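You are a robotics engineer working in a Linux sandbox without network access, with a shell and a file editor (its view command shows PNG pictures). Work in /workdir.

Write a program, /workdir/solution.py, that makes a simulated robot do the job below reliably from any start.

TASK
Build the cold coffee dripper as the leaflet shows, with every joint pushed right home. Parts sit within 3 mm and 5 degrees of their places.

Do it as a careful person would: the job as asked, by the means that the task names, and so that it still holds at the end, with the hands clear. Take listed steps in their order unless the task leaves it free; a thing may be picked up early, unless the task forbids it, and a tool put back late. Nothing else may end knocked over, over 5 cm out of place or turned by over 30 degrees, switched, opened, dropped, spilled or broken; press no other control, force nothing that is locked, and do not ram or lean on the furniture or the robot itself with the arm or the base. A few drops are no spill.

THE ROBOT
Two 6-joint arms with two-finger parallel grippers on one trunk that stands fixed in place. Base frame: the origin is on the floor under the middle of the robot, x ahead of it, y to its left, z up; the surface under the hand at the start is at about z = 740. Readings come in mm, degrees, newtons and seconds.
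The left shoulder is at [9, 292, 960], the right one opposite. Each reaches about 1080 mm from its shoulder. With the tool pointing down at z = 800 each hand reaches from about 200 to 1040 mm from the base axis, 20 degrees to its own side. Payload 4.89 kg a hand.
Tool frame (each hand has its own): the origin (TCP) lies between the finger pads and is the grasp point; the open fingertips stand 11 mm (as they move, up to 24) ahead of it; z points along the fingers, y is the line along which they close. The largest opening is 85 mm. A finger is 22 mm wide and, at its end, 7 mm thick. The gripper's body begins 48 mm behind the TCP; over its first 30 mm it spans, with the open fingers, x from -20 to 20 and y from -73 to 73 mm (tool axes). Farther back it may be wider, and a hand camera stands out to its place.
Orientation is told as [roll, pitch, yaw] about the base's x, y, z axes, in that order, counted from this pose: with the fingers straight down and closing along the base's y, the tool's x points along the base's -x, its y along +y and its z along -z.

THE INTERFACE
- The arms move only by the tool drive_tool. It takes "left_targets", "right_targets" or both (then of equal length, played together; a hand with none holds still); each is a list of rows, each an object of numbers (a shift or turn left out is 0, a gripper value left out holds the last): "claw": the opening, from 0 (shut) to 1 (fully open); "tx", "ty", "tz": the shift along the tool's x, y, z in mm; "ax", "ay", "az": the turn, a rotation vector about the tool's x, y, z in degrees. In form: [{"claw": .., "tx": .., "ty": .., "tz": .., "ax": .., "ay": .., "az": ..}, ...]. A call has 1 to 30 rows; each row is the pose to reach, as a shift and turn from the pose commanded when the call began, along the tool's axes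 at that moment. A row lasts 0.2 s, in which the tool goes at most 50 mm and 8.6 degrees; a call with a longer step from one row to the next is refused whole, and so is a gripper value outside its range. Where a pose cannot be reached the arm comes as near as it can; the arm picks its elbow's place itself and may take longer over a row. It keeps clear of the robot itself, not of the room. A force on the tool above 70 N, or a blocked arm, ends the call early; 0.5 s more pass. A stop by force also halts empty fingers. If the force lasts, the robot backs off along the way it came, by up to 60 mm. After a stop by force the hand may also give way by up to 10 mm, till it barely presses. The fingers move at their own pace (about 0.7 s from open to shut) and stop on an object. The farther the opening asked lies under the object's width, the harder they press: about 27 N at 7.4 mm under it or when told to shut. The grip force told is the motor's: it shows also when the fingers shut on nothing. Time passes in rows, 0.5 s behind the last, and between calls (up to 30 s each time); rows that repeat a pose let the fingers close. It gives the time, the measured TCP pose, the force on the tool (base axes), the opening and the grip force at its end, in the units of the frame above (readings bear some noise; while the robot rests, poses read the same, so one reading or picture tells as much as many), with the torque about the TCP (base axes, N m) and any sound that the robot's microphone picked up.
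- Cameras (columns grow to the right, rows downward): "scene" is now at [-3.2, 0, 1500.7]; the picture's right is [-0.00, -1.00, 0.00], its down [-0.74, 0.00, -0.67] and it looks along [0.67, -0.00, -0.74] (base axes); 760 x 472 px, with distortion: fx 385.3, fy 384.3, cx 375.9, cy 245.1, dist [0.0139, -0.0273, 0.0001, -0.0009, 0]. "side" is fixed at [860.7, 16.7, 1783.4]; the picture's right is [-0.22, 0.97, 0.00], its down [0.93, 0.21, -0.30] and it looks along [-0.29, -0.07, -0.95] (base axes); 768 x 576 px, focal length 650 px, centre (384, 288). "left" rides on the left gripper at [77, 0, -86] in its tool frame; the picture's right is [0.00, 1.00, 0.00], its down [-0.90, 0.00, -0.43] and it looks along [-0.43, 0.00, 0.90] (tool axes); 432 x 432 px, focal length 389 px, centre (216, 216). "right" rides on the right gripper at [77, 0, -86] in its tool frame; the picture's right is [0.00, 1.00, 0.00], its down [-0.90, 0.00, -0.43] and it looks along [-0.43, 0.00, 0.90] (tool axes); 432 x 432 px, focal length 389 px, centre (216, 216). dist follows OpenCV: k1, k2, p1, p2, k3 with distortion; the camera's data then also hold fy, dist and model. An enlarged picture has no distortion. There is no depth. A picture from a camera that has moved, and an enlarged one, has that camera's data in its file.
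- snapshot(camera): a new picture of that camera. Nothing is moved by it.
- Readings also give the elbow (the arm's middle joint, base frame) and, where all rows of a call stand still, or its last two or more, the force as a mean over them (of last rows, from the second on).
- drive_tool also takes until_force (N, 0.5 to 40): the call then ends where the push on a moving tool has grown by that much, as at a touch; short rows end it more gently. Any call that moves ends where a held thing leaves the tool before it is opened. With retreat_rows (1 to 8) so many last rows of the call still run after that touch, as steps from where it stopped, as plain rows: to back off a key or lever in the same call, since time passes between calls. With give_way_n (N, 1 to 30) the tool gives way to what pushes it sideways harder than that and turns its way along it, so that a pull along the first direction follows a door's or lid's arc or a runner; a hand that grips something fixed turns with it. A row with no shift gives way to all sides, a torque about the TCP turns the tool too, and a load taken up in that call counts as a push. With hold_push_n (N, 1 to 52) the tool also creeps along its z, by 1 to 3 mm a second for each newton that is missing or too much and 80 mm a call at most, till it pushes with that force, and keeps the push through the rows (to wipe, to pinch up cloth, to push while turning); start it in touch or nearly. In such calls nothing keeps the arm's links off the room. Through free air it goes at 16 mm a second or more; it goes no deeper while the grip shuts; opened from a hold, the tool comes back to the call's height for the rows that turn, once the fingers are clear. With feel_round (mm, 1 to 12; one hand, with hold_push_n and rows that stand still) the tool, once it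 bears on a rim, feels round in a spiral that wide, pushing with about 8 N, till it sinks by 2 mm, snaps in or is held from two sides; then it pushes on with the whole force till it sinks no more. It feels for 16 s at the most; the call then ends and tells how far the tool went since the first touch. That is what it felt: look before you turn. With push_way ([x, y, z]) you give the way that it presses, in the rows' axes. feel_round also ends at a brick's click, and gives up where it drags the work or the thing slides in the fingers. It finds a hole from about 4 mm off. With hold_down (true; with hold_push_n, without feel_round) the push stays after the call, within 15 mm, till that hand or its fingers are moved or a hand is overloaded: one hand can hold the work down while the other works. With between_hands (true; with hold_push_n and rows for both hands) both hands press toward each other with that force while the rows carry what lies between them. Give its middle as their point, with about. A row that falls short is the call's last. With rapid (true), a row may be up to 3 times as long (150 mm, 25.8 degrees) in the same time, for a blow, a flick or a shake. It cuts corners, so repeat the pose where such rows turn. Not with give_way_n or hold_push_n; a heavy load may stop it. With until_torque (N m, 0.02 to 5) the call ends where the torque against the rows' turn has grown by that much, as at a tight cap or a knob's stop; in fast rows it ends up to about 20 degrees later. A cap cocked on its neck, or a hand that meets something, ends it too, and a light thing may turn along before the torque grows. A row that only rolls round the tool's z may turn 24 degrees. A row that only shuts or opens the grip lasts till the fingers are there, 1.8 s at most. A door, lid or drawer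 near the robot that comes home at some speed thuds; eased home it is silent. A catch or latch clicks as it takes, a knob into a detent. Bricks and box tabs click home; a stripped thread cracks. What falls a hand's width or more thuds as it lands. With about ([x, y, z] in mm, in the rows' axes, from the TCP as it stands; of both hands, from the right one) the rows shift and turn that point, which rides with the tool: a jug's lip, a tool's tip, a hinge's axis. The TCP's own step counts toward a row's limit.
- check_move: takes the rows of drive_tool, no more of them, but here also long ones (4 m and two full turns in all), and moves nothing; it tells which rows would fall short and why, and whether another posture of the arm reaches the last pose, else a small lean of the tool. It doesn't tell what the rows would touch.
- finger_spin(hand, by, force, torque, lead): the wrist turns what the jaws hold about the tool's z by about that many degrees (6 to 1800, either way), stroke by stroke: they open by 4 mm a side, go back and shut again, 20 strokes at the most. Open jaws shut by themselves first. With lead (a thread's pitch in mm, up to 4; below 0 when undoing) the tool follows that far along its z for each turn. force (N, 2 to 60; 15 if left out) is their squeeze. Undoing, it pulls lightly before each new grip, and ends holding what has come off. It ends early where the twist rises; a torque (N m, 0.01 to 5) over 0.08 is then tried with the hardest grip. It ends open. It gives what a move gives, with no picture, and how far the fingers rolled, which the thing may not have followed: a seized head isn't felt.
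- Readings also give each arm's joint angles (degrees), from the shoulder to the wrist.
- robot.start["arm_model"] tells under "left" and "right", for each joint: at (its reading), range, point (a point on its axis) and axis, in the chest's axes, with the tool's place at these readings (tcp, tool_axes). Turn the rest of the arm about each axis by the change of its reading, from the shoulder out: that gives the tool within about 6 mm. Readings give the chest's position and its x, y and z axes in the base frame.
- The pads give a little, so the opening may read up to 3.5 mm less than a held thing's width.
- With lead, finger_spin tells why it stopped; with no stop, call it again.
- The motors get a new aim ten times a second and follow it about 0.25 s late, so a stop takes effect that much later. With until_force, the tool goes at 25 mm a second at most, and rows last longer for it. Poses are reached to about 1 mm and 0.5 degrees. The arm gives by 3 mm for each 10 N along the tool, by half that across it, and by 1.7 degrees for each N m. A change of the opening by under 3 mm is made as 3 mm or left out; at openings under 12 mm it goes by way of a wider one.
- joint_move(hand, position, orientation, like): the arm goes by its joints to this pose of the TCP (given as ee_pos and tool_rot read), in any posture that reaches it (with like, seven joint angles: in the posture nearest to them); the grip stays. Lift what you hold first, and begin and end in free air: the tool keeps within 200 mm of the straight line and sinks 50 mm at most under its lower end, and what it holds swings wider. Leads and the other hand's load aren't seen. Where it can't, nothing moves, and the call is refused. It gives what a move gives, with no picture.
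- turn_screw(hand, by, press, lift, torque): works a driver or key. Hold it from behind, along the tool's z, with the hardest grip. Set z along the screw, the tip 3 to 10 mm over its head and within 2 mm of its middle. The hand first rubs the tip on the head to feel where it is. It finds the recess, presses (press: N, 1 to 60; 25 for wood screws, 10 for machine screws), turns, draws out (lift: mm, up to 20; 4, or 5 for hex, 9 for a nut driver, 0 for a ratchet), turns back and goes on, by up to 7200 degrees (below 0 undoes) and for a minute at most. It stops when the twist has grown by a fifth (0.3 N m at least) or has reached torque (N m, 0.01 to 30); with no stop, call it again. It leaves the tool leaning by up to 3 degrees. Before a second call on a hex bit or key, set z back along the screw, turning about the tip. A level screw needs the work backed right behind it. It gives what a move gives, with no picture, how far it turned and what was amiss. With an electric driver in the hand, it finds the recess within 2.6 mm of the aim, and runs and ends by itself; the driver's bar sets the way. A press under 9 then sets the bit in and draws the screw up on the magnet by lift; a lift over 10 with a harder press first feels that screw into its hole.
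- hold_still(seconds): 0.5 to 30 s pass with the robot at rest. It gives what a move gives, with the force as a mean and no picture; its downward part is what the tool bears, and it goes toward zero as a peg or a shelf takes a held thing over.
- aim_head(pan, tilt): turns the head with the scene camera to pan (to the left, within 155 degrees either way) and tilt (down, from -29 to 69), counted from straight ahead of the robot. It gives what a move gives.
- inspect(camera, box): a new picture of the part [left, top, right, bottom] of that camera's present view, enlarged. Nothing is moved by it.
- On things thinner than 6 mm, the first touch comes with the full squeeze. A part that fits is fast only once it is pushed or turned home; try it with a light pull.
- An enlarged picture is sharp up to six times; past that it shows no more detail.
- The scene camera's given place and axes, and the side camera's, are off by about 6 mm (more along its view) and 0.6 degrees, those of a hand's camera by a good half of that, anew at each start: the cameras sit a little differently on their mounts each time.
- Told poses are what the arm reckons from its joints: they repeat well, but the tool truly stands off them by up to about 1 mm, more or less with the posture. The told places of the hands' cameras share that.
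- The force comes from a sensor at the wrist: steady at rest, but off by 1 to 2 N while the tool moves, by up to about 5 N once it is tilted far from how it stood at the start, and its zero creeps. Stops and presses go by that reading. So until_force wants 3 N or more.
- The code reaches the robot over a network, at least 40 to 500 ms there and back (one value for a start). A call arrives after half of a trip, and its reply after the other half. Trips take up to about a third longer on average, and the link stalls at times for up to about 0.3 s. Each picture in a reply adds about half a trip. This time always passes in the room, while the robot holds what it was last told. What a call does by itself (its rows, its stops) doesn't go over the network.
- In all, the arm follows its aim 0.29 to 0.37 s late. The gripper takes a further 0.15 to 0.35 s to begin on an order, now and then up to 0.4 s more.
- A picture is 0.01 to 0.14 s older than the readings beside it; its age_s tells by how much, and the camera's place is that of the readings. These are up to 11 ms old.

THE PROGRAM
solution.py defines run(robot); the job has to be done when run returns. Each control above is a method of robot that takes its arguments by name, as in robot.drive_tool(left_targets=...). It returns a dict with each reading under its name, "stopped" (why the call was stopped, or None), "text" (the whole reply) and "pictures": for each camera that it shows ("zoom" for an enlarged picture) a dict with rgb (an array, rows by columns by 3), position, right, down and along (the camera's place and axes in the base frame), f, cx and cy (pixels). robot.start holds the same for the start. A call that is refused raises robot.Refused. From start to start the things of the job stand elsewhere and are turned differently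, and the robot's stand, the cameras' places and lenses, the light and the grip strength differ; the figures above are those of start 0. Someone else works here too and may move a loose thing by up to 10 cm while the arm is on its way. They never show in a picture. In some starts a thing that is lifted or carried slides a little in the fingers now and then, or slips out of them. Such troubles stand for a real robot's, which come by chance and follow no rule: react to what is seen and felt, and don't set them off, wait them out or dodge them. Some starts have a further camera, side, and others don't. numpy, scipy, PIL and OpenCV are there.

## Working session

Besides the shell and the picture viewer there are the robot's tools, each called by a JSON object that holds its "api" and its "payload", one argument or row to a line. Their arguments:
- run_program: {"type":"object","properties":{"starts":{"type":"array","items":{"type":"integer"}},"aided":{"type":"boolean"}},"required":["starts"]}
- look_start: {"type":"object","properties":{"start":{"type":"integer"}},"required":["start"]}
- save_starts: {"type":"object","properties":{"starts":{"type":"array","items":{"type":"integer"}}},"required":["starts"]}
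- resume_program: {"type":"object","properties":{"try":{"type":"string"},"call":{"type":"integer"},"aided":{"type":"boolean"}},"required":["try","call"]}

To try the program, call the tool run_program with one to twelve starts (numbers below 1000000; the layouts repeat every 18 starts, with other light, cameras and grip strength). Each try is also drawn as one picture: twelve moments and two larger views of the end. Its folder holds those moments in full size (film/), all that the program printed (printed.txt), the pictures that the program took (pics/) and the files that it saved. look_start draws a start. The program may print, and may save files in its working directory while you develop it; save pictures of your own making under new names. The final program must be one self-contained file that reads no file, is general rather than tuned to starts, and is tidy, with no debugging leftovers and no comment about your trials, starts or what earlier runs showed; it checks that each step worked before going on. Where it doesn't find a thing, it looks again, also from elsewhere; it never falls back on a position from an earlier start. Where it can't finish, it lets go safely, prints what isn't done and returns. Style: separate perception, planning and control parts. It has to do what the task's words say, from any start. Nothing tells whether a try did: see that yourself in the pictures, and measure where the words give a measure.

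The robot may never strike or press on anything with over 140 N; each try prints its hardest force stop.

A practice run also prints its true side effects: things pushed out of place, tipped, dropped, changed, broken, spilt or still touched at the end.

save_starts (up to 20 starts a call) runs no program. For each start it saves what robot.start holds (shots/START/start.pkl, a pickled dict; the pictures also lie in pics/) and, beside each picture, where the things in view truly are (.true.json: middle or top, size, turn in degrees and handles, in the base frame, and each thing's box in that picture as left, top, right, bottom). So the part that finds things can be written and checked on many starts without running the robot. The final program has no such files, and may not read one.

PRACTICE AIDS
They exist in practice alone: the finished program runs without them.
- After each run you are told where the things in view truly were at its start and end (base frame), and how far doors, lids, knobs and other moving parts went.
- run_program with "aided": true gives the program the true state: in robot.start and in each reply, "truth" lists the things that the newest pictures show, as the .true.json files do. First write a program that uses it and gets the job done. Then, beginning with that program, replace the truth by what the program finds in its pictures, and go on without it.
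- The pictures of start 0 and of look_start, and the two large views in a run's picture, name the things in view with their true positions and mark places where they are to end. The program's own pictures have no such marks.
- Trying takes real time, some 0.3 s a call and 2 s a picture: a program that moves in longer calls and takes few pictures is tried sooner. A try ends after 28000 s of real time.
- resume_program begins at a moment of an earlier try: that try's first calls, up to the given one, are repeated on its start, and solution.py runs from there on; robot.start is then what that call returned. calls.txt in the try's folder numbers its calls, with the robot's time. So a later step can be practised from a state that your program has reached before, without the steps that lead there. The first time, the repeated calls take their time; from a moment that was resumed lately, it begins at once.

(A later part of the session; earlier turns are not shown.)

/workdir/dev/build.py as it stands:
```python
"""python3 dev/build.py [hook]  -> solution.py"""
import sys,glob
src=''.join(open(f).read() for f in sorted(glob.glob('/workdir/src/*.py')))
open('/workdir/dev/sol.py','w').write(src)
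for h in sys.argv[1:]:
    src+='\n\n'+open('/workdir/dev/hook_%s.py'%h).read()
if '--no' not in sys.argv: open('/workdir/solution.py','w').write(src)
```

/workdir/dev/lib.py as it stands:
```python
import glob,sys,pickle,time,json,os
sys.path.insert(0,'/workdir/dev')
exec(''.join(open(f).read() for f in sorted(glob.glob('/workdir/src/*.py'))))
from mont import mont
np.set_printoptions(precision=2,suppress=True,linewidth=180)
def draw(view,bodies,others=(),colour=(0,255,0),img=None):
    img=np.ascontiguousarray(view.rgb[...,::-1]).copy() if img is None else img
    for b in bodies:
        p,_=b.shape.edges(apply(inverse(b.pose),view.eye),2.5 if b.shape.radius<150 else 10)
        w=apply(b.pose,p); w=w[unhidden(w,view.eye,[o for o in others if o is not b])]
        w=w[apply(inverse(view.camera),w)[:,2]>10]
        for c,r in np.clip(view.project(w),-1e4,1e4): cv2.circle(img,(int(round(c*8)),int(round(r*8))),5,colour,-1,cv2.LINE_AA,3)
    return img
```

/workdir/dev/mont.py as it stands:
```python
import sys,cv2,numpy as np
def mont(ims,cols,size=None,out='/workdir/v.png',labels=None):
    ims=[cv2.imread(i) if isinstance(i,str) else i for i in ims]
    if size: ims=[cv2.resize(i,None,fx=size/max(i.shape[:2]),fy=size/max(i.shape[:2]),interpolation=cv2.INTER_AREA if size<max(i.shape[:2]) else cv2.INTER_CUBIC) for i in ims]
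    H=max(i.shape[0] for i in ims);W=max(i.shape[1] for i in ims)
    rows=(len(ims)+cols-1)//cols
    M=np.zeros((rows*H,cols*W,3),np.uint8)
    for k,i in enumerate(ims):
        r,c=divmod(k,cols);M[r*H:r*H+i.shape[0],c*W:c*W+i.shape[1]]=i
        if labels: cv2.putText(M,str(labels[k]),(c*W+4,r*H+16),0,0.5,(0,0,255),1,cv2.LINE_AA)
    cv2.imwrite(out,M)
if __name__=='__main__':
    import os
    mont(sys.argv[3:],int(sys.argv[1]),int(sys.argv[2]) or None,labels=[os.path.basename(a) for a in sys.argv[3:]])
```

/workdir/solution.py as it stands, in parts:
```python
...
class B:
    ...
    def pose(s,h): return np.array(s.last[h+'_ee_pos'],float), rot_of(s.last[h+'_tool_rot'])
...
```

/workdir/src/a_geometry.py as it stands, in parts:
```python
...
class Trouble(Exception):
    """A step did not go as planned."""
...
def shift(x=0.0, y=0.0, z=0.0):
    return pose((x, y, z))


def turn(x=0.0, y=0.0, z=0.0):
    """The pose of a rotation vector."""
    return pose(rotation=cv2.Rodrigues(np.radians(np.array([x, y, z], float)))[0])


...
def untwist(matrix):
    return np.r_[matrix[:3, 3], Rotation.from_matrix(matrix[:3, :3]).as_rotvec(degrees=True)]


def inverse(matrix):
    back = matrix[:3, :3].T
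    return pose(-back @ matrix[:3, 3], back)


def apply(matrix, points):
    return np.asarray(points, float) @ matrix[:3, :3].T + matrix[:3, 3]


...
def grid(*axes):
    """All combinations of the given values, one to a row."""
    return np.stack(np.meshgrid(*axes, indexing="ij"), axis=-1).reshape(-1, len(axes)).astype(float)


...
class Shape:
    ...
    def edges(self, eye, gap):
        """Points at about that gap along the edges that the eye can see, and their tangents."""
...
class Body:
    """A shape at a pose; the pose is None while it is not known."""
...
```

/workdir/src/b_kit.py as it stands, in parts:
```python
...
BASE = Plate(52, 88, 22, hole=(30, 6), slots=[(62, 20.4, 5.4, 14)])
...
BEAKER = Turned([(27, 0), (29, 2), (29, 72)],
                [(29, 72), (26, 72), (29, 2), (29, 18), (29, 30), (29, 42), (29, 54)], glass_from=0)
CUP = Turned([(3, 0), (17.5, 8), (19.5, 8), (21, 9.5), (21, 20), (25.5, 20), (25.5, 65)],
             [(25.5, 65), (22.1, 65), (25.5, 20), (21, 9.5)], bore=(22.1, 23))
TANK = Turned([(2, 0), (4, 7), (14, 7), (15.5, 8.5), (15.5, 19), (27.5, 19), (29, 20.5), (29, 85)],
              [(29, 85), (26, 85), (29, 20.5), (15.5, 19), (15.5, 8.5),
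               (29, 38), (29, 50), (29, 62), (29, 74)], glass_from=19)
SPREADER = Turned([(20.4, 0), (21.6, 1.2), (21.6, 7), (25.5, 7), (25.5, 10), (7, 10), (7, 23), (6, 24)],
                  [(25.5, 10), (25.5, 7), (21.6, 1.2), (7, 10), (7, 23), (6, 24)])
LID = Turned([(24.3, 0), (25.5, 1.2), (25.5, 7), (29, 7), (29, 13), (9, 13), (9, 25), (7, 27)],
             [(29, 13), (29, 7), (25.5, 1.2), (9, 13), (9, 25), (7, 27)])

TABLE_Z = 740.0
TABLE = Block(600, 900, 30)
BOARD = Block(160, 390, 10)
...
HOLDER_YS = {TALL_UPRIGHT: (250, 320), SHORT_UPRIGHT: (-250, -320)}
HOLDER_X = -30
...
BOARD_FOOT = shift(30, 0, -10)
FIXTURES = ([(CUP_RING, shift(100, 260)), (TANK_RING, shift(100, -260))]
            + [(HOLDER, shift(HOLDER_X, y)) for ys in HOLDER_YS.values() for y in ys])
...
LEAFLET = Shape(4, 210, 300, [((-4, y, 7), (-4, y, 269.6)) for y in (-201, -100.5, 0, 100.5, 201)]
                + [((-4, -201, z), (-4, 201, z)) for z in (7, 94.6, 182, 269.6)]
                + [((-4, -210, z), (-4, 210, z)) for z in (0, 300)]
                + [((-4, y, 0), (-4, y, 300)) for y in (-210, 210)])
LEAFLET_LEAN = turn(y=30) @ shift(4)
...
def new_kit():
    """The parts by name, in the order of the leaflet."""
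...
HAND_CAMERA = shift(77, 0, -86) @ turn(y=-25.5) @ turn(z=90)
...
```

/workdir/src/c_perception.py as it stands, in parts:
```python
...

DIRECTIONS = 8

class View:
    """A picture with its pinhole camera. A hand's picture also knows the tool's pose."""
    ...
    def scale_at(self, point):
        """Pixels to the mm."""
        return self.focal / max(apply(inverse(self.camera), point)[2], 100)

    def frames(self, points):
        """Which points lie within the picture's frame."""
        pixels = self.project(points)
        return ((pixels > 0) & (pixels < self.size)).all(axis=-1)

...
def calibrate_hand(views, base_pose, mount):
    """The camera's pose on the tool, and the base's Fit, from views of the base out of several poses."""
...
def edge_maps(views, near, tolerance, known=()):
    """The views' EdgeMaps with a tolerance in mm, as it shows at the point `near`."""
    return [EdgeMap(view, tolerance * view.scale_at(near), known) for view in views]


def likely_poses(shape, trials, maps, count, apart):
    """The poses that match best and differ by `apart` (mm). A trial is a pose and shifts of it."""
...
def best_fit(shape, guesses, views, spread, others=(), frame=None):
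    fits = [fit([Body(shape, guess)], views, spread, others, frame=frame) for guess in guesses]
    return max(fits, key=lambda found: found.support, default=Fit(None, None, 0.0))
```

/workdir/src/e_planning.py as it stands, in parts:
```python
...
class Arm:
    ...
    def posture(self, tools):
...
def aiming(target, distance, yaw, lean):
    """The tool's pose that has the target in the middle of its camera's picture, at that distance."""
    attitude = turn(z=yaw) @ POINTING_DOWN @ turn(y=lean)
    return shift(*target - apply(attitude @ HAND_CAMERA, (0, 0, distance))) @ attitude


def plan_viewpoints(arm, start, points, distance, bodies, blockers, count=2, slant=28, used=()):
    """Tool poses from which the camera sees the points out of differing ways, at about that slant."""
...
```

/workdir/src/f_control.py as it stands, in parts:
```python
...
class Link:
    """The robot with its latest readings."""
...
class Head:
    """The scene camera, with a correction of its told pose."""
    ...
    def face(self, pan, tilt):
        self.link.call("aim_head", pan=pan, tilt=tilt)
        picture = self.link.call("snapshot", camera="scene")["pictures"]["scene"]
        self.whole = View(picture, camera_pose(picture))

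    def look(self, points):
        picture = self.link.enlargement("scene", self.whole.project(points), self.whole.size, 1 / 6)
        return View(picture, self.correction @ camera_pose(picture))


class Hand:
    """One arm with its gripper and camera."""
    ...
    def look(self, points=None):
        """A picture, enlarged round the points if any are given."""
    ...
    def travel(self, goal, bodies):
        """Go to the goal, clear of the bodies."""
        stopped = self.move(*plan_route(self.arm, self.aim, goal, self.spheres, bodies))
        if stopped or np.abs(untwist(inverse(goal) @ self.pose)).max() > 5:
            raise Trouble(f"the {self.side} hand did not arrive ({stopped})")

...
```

```bash
cd /workdir && cat > src/d_scene.py <<'E'


def set_down(shape, attitudes, places, ground):
    """Trials with the shape's middle over each place, resting on the ground in each attitude."""
    tiles = np.unique(places // 120, axis=0, return_inverse=True)[1].ravel()
    for attitude in attitudes:
        start = attitude @ shift(*-shape.middle)
        hull = apply(start, shape.hull)
        low = hull[hull[:, 2] < hull[:, 2].min() + 10.5]
        shifts = np.c_[places, (ground(places[:, None] + low[:, :2]) - low[:, 2]).max(axis=1)]
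        for tile in np.unique(tiles):
            yield start, shifts[tiles == tile]


def leaning(shape, tilts):
    """Attitudes of a round shape with its axis tilted by these angles toward all sides."""
    return [turn(z=azimuth) @ turn(y=tilt) for tilt in tilts
            for azimuth in np.linspace(0, 360, 1 + int(0.7 * shape.radius * np.sin(np.radians(tilt))), endpoint=False)]


def usual_attitudes(shape):
    if shape.is_round:
        return [np.eye(4)]
    lying = turn(x=90) if isinstance(shape, Upright) else np.eye(4)
    return [turn(z=yaw) @ lying for yaw in range(0, 180, 5)]


def unusual_attitudes(shape):
    if shape.is_round:
        return leaning(shape, RESTING_TILTS[shape])
    tips = [turn(y=tilt) for tilt in (-18, -9, 9, 18)] + [turn(x=tilt) for tilt in (-7, 7)]
    return [turn(z=yaw) @ tip @ usual_attitudes(shape)[0] for yaw in range(0, 180, 6) for tip in tips]


class Scene:
    """What is known of the things on the table."""

    def __init__(self):
        self.parts = new_kit()
        self.base = self.parts["base"]
        self.base.mounted = True
        self.table = Body(TABLE, shift(600, 0, TABLE_Z - TABLE.height))
        self.board, self.leaflet, self.fixtures = Body(BOARD), Body(LEAFLET), []

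    def lay_out(self, base_pose):
        """Place the board, its fixtures and the uprights in their holders round the base."""
        self.base.pose = base_pose
        self.board.pose = base_pose @ BOARD_FOOT
        self.table.pose[2, 3] = self.board.pose[2, 3] - TABLE.height
        self.fixtures = [Body(shape, base_pose @ place) for shape, place in FIXTURES]
        for shape, ys in HOLDER_YS.items():
            for part, y in zip((part for part in self.parts.values() if part.shape is shape), ys):
                part.pose = base_pose @ shift(HOLDER_X, y, 1.5)

    @property
    def tower(self):
        return [part for part in self.parts.values() if part.mounted]

    def things(self, but=None):
        """The known bodies that stand on the ground."""
        bodies = [*self.parts.values(), *self.fixtures, self.leaflet]
        return [body for body in bodies if body.pose is not None and body is not but]

    def grounds(self):
        return [body for body in (self.table, self.board) if body.pose is not None]

    def bodies(self, but=None):
        return self.things(but) + self.grounds()

    def ground(self, places):
        """The height of the board or the table at places (x, y)."""
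        board = self.board.pose
        on_board = (np.abs((places - board[:2, 3]) @ board[:2, :2]) < BOARD.half[:2]).all(axis=-1)
        return board[2, 3] + BOARD.height * on_board

    def zones(self):
        """The corners of patches that together cover where parts may lie."""
        frame = self.board.pose
        return [apply(frame, grid((x - 130, x + 130), (y - 180, y + 180), (0, 70)))
                for y in (340, 0, -340) for x in (-115, 115)]

    def find_base(self, views, places, yaws):
        height = TABLE_Z + BOARD.height
        trials = set_down(BASE, [turn(z=yaw) for yaw in yaws], places, lambda at: np.full(at.shape[:-1], height))
        maps = edge_maps(views, (*places.mean(axis=0), height), 4)
        return best_fit(BASE, likely_poses(BASE, trials, maps, 4, 8), views, (8, 8, 4, 0.3, 0.3, 3))

    def find_leaflet(self, views):
        frame = self.board.pose
        shifts = grid(np.arange(160, 330, 6), np.arange(-220, 220, 6), (0,)) @ frame[:3, :3].T
        trials = [(frame @ turn(z=yaw) @ LEAFLET_LEAN, shifts) for yaw in range(-24, 25, 2)]
        maps = edge_maps(views, apply(frame, (300, 0, 130)), 6)
        return best_fit(LEAFLET, likely_poses(LEAFLET, trials, maps, 4, 10), views, (8, 8, 2, 0.5, 1, 2))

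    def busy_places(self, maps, places, share):
        """That share of the places round which the views show the most unexplained edges."""
        points = np.c_[places, self.ground(places) + 25]
        clutter, in_sight = np.sum([edge_map.clutter(points, 25 * edge_map.view.scale_at(points.mean(axis=0)))
                                    * edge_map.view.frames(points)[None] for edge_map in maps], axis=0)
        density = clutter / (in_sight + 0.5)
        return places[density >= np.quantile(density, 1 - share)]

    def search(self, part, views, places, attitudes, share):
        """The best Fit of a part that rests over one of the places in one of the attitudes."""
        others = self.things(but=part)
        maps = edge_maps(views, (*places.mean(axis=0), TABLE_Z + 30), 3, others + [self.board])
        trials = set_down(part.shape, attitudes, self.busy_places(maps, places, share), self.ground)
        return best_fit(part.shape, likely_poses(part.shape, trials, maps, 10, 4), views, (4, 4, 2, 6, 6, 6), others)
E
cat >> src/b_kit.py <<'E'
E
python3 - <<'E'
s=open('/workdir/src/b_kit.py').read()
s=s.replace('''TABLE_Z = 740.0''','''# The tilts in which a round part may come to rest when it does not stand upright.
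RESTING_TILTS = {BEAKER: (10, 20, 82, 90, 98, 180), CUP: (10, 20, 56, 66, 78, 90, 100, 180),
                 TANK: (10, 20, 62, 72, 82, 90, 98, 180),
                 SPREADER: (11, 22, 33, 145, 160, 180), LID: (11, 22, 33, 145, 160, 180)}

TABLE_Z = 740.0''')
open('/workdir/src/b_kit.py','w').write(s)
E
cat > src/g_job.py <<'E'


# ======================================================================================
# The job
# ======================================================================================

class Builder:
    def __init__(self, robot):
        self.link = Link(robot)
        self.head = Head(self.link)
        self.hands = [Hand(self.link, side) for side in ("left", "right")]
        self.scene = Scene()

    # ---- Getting about

    def park(self, hand):
        if np.abs(untwist(inverse(hand.arm.rest) @ hand.pose)).max() > 5:
            hand.travel(hand.arm.rest, self.scene.bodies())

    def take_turn(self, hand):
        """Only one hand at a time is over the work."""
        for other in self.hands:
            if other is not hand:
                self.park(other)

    def nearer_hand(self, point):
        return min(self.hands, key=lambda hand: np.linalg.norm(hand.arm.foot - point))

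    def views_of(self, hand, points, distance, blockers, enlarge=True, **wishes):
        self.take_turn(hand)
        views = []
        for tool in plan_viewpoints(hand.arm, hand.aim, points, distance, self.scene.bodies(), blockers, **wishes):
            hand.travel(tool, self.scene.bodies())
            views.append(hand.look(points if enlarge else None))
        return views

    # ---- Getting to know the scene

    def prepare(self):
        for hand in self.hands:
            self.park(hand)
        self.head.face(0, 50)
        self.locate_base()
        for hand in self.hands:
            self.calibrate(hand)
        self.park(self.hands[-1])
        self.calibrate_head()
        self.locate_leaflet()

    def locate_base(self):
        for half_x, half_y, half_yaw in ((170, 180, 12), (280, 400, 45)):
            places = grid(np.arange(600 - half_x, 600 + half_x, 4), np.arange(-half_y, half_y, 4))
            corners = grid(600 + (half_x + 60) * np.array([-1, 1]), (-half_y - 90, half_y + 90), (TABLE_Z,))
            found = self.scene.find_base([self.head.look(corners)], places, range(-half_yaw, half_yaw + 1, 3))
            if found.support > 0.55:
                return self.scene.lay_out(found.pose)
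        raise Trouble("the base is nowhere to be seen")

    def calibrate(self, hand):
        """Find where the camera sits on the hand, and where the base lies, from views all round it."""
        scene, views = self.scene, []
        self.take_turn(hand)
        target = apply(scene.base.pose, (0, 0, BASE.height))
        for distance, yaw, lean in ((280, 0, -15), (210, 30, 25), (230, 85, 0), (230, -20, 0), (230, -85, 0), (230, -140, 0)):
            tool = aiming(target, distance, hand.arm.sign * yaw, lean)
            if hand.arm.posture(tool).strain[0] < 0.9:
                hand.travel(tool, scene.bodies())
                views.append(hand.look())
        places = target[:2] + grid(np.arange(-32, 33, 4), np.arange(-32, 33, 4))
        yaw = untwist(scene.base.pose)[5]
        found = scene.find_base(views, places, yaw + np.array([-2, 0, 2]))
        for _ in range(3):
            hand.mount, found = calibrate_hand(views, found.pose, hand.mount)
        if found.support < 0.6:
            raise Trouble(f"the {hand.side} camera does not show the base clearly")
        scene.lay_out(found.pose)
        return views, found

    def calibrate_head(self):
        scene = self.scene
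        bodies = [scene.base, scene.board, *scene.fixtures]
        views = [self.head.look(apply(body.pose, body.shape.hull * 1.2)) for body in (scene.base, scene.board)]
        places = scene.base.pose[:2, 3] + grid(np.arange(-40, 41, 4), np.arange(-40, 41, 4))
        move = scene.find_base(views, places, untwist(scene.base.pose)[5] + np.array([-1.5, 0, 1.5])).pose @ inverse(scene.base.pose)
        found = fit([Body(body.shape, move @ body.pose) for body in bodies], views, (8, 8, 8, 1, 1, 1), reach=5)
        self.head.correction = inverse(found.move @ move)
        return views, found

    def locate_leaflet(self):
        scene = self.scene
        view = self.head.look(apply(scene.board.pose, grid((150, 480), (-400, 400), (0, 260))))
        found = scene.find_leaflet([view])
        scene.leaflet.pose = found.pose
        return view, found

    def survey_views(self):
        for hand in self.hands:
            self.park(hand)
        zones = self.scene.zones()
        views = [self.head.look(zone) for zone in zones]
        for zone in zones:
            hand = self.nearer_hand(zone.mean(axis=0))
            views += self.views_of(hand, zone, 340, [self.scene.leaflet], enlarge=False, count=1, slant=10)
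        return views
E
cat > dev/hook_survey.py <<'E'
def dump(v): return dict(pic=dict(rgb=v.rgb,f=v.focal,cx=v.centre[0]+.5,cy=v.centre[1]+.5),camera=v.camera,tool=v.tool)
def run(robot):
    import pickle,time,traceback
    np.set_printoptions(precision=2,suppress=True,linewidth=170)
    b=Builder(robot); D={}
    try:
        for h in b.hands: b.park(h)
        b.head.face(0,50); b.locate_base(); print('base',untwist(b.scene.base.pose))
        for h in b.hands:
            vs,f=b.calibrate(h); D[h.side]=[dump(v) for v in vs]; print(h.side,len(vs),untwist(inverse(HAND_CAMERA)@h.mount),untwist(f.pose),f.support)
        b.park(b.hands[-1])
        vs,f=b.calibrate_head(); D['head']=[dump(v) for v in vs]; print('head',untwist(inverse(vs[0].camera)@b.head.correction@vs[0].camera),f.support)
        v,f=b.locate_leaflet(); D['leaflet']=[dump(v)]; print('leaflet',untwist(inverse(b.scene.base.pose)@f.pose@inverse(LEAFLET_LEAN)),f.support)
        D['survey']=[dump(v) for v in b.survey_views()]
        D.update(base=b.scene.base.pose,leaflet_pose=f.pose,mounts=[h.mount for h in b.hands],correction=b.head.correction)
        print(b.link.state['time_s'])
    except Exception: traceback.print_exc(); print(traceback.format_exc())
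    pickle.dump(D,open('survey.pkl','wb'))
E
python3 dev/build.py survey && python3 -c "import ast;ast.parse(open('solution.py').read())"
```

```text
(no output)
```

{"api": "run_program", "payload": {
  "starts": [4],
  "aided": true
}}

```text
start 4: the program ran to its end; ended at 92 s after 55 calls; force stops 0; side effects: none; picture: runs/006_start4/film.png
truly, at the start (base frame, mm): dripper base middle [541.0, 49.0, 761.0], turned -88.0 degrees; coffee beaker middle [432.0, 44.0, 786.0], turned 4.0 degrees; tall upright middle [502.0, 298.0, 807.0], turned -88.0 degrees; tall upright middle [499.0, 368.0, 807.0], turned -88.0 degrees; wide plank middle [475.0, 230.0, 756.0], turned 168.0 degrees; short upright middle [519.0, -202.0, 801.0], turned -88.0 degrees; short upright middle [522.0, -272.0, 801.0], turned -88.0 degrees; narrow plank middle [690.0, -38.0, 756.0], turned 167.0 degrees; filter cup middle [741.0, 311.0, 769.0], turned 87.0 degrees; drip spreader middle [446.0, -251.0, 762.0], turned -46.0 degrees; drip tank middle [557.0, -152.0, 778.0], turned 73.0 degrees; drip tank lid middle [674.0, -294.0, 763.0], turned -1.0 degrees; coffee dripper parts board middle [571.0, 50.0, 756.0], turned -88.0 degrees; coffee dripper leaflet middle [909.0, 35.0, 873.0], turned -91.0 degrees
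truly, at the end (base frame, mm): dripper base middle [541.0, 49.0, 761.0], turned -88.0 degrees; coffee beaker middle [432.0, 44.0, 786.0], turned 4.0 degrees; tall upright middle [502.0, 298.0, 807.0], turned -88.0 degrees; tall upright middle [499.0, 368.0, 807.0], turned -88.0 degrees; wide plank middle [475.0, 230.0, 756.0], turned 168.0 degrees; short upright middle [519.0, -202.0, 801.0], turned -88.0 degrees; short upright middle [522.0, -272.0, 801.0], turned -88.0 degrees; narrow plank middle [690.0, -38.0, 756.0], turned 167.0 degrees; filter cup middle [741.0, 311.0, 769.0], turned 87.0 degrees; drip spreader middle [446.0, -251.0, 762.0], turned -46.0 degrees; drip tank middle [557.0, -152.0, 778.0], turned 73.0 degrees; drip tank lid middle [674.0, -294.0, 763.0], turned -1.0 degrees; coffee dripper leaflet middle [909.0, 35.0, 873.0], turned -91.0 degrees; coffee dripper parts board middle [571.0, 50.0, 756.0], turned -88.0 degrees
base [529.07  49.46 753.06  -0.08   0.07   2.35]
left 6 [ 1.5  -3.46 -1.27  0.45 -0.59 -0.26] [540.52  49.37 748.89   0.14   0.58   2.16] 0.8851625323295593
right 6 [-0.29 -0.46  4.06 -0.07  0.27  0.24] [540.9   48.95 750.51   0.79  -0.45   1.76] 0.8375470042228699
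head [11.78  5.36 11.46  0.73 -0.64  1.08] 0.7634111046791077
leaflet [271.24 -19.81  -2.24  -0.13   0.64  -3.77] 0.8586233258247375
91.6
```

```bash
cd /workdir && cat >> dev/lib.py <<'E'
def undump(d): return View(d['pic'],d['camera'],d['tool'],d.get('opening',85.))
E
sed -i 's/views, (8, 8, 4, 0.3, 0.3, 3))/views, (8, 8, 4, FIXED, FIXED, 3))/' src/d_scene.py && sed -i 's/^DIRECTIONS = 8/DIRECTIONS = 8\nFIXED = 1e-4  # the spread of an unknown that is not to change/' src/c_perception.py && python3 - <<'E'
exec(open('/workdir/dev/lib.py').read())
D=pickle.load(open('runs/006_start4/survey.pkl','rb'))
ims=[d['pic']['rgb'][...,::-1] for d in D['survey']]
mont(ims[:6],3,560,out='v.png'); mont(ims[6:]+[d['pic']['rgb'][...,::-1] for d in D['left']],6,300,out='v2.png')
a,b=cv2.imread('v.png'),cv2.imread('v2.png'); W=max(a.shape[1],b.shape[1])
cv2.imwrite('v.png',np.vstack([np.pad(i,((0,0),(0,W-i.shape[1]),(0,0))) for i in(a,b)]))
E
```

```text
(no output)
```

View /workdir/v.png

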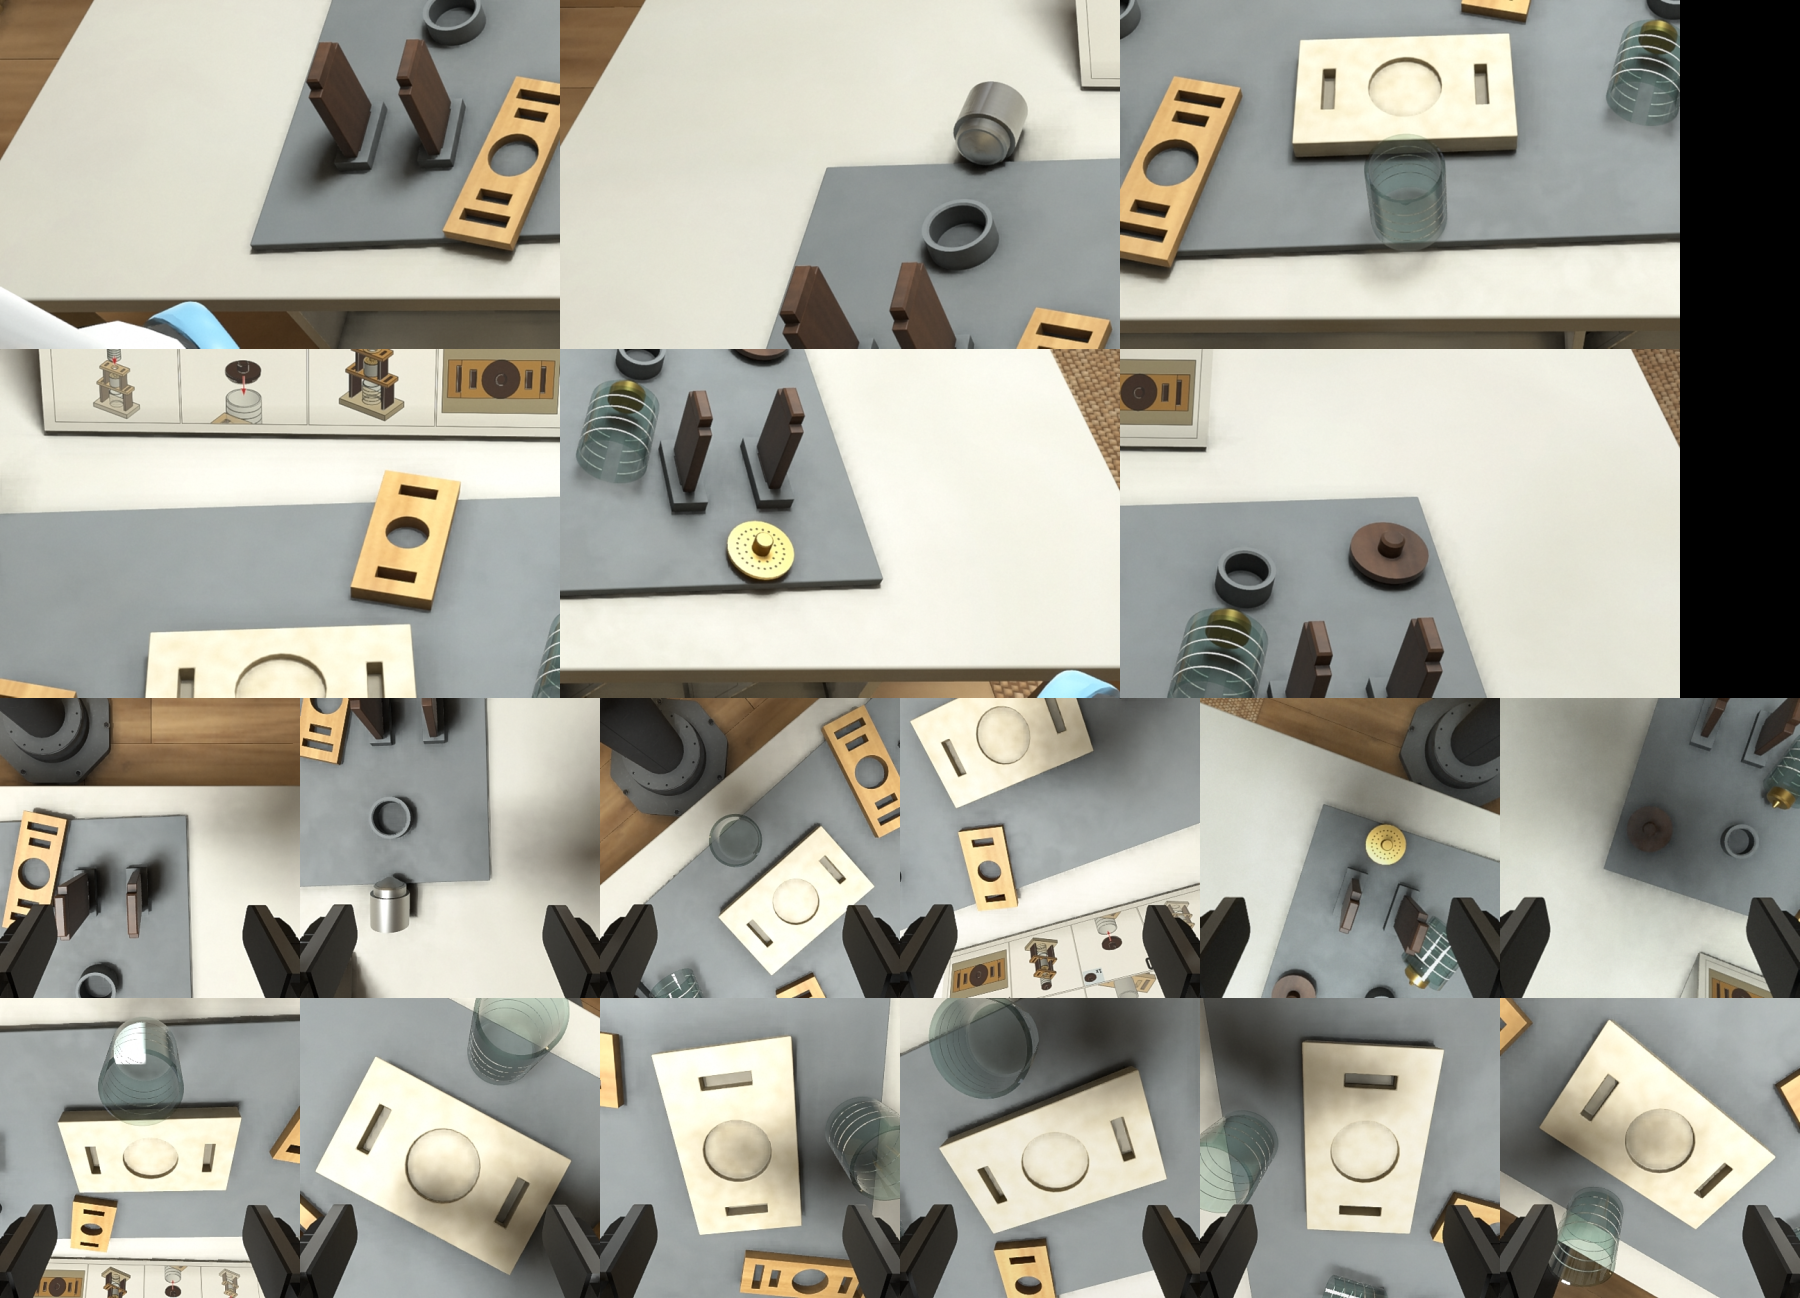

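```bash
cd /workdir && python3 dev/build.py survey
```

```text
(no output)
```

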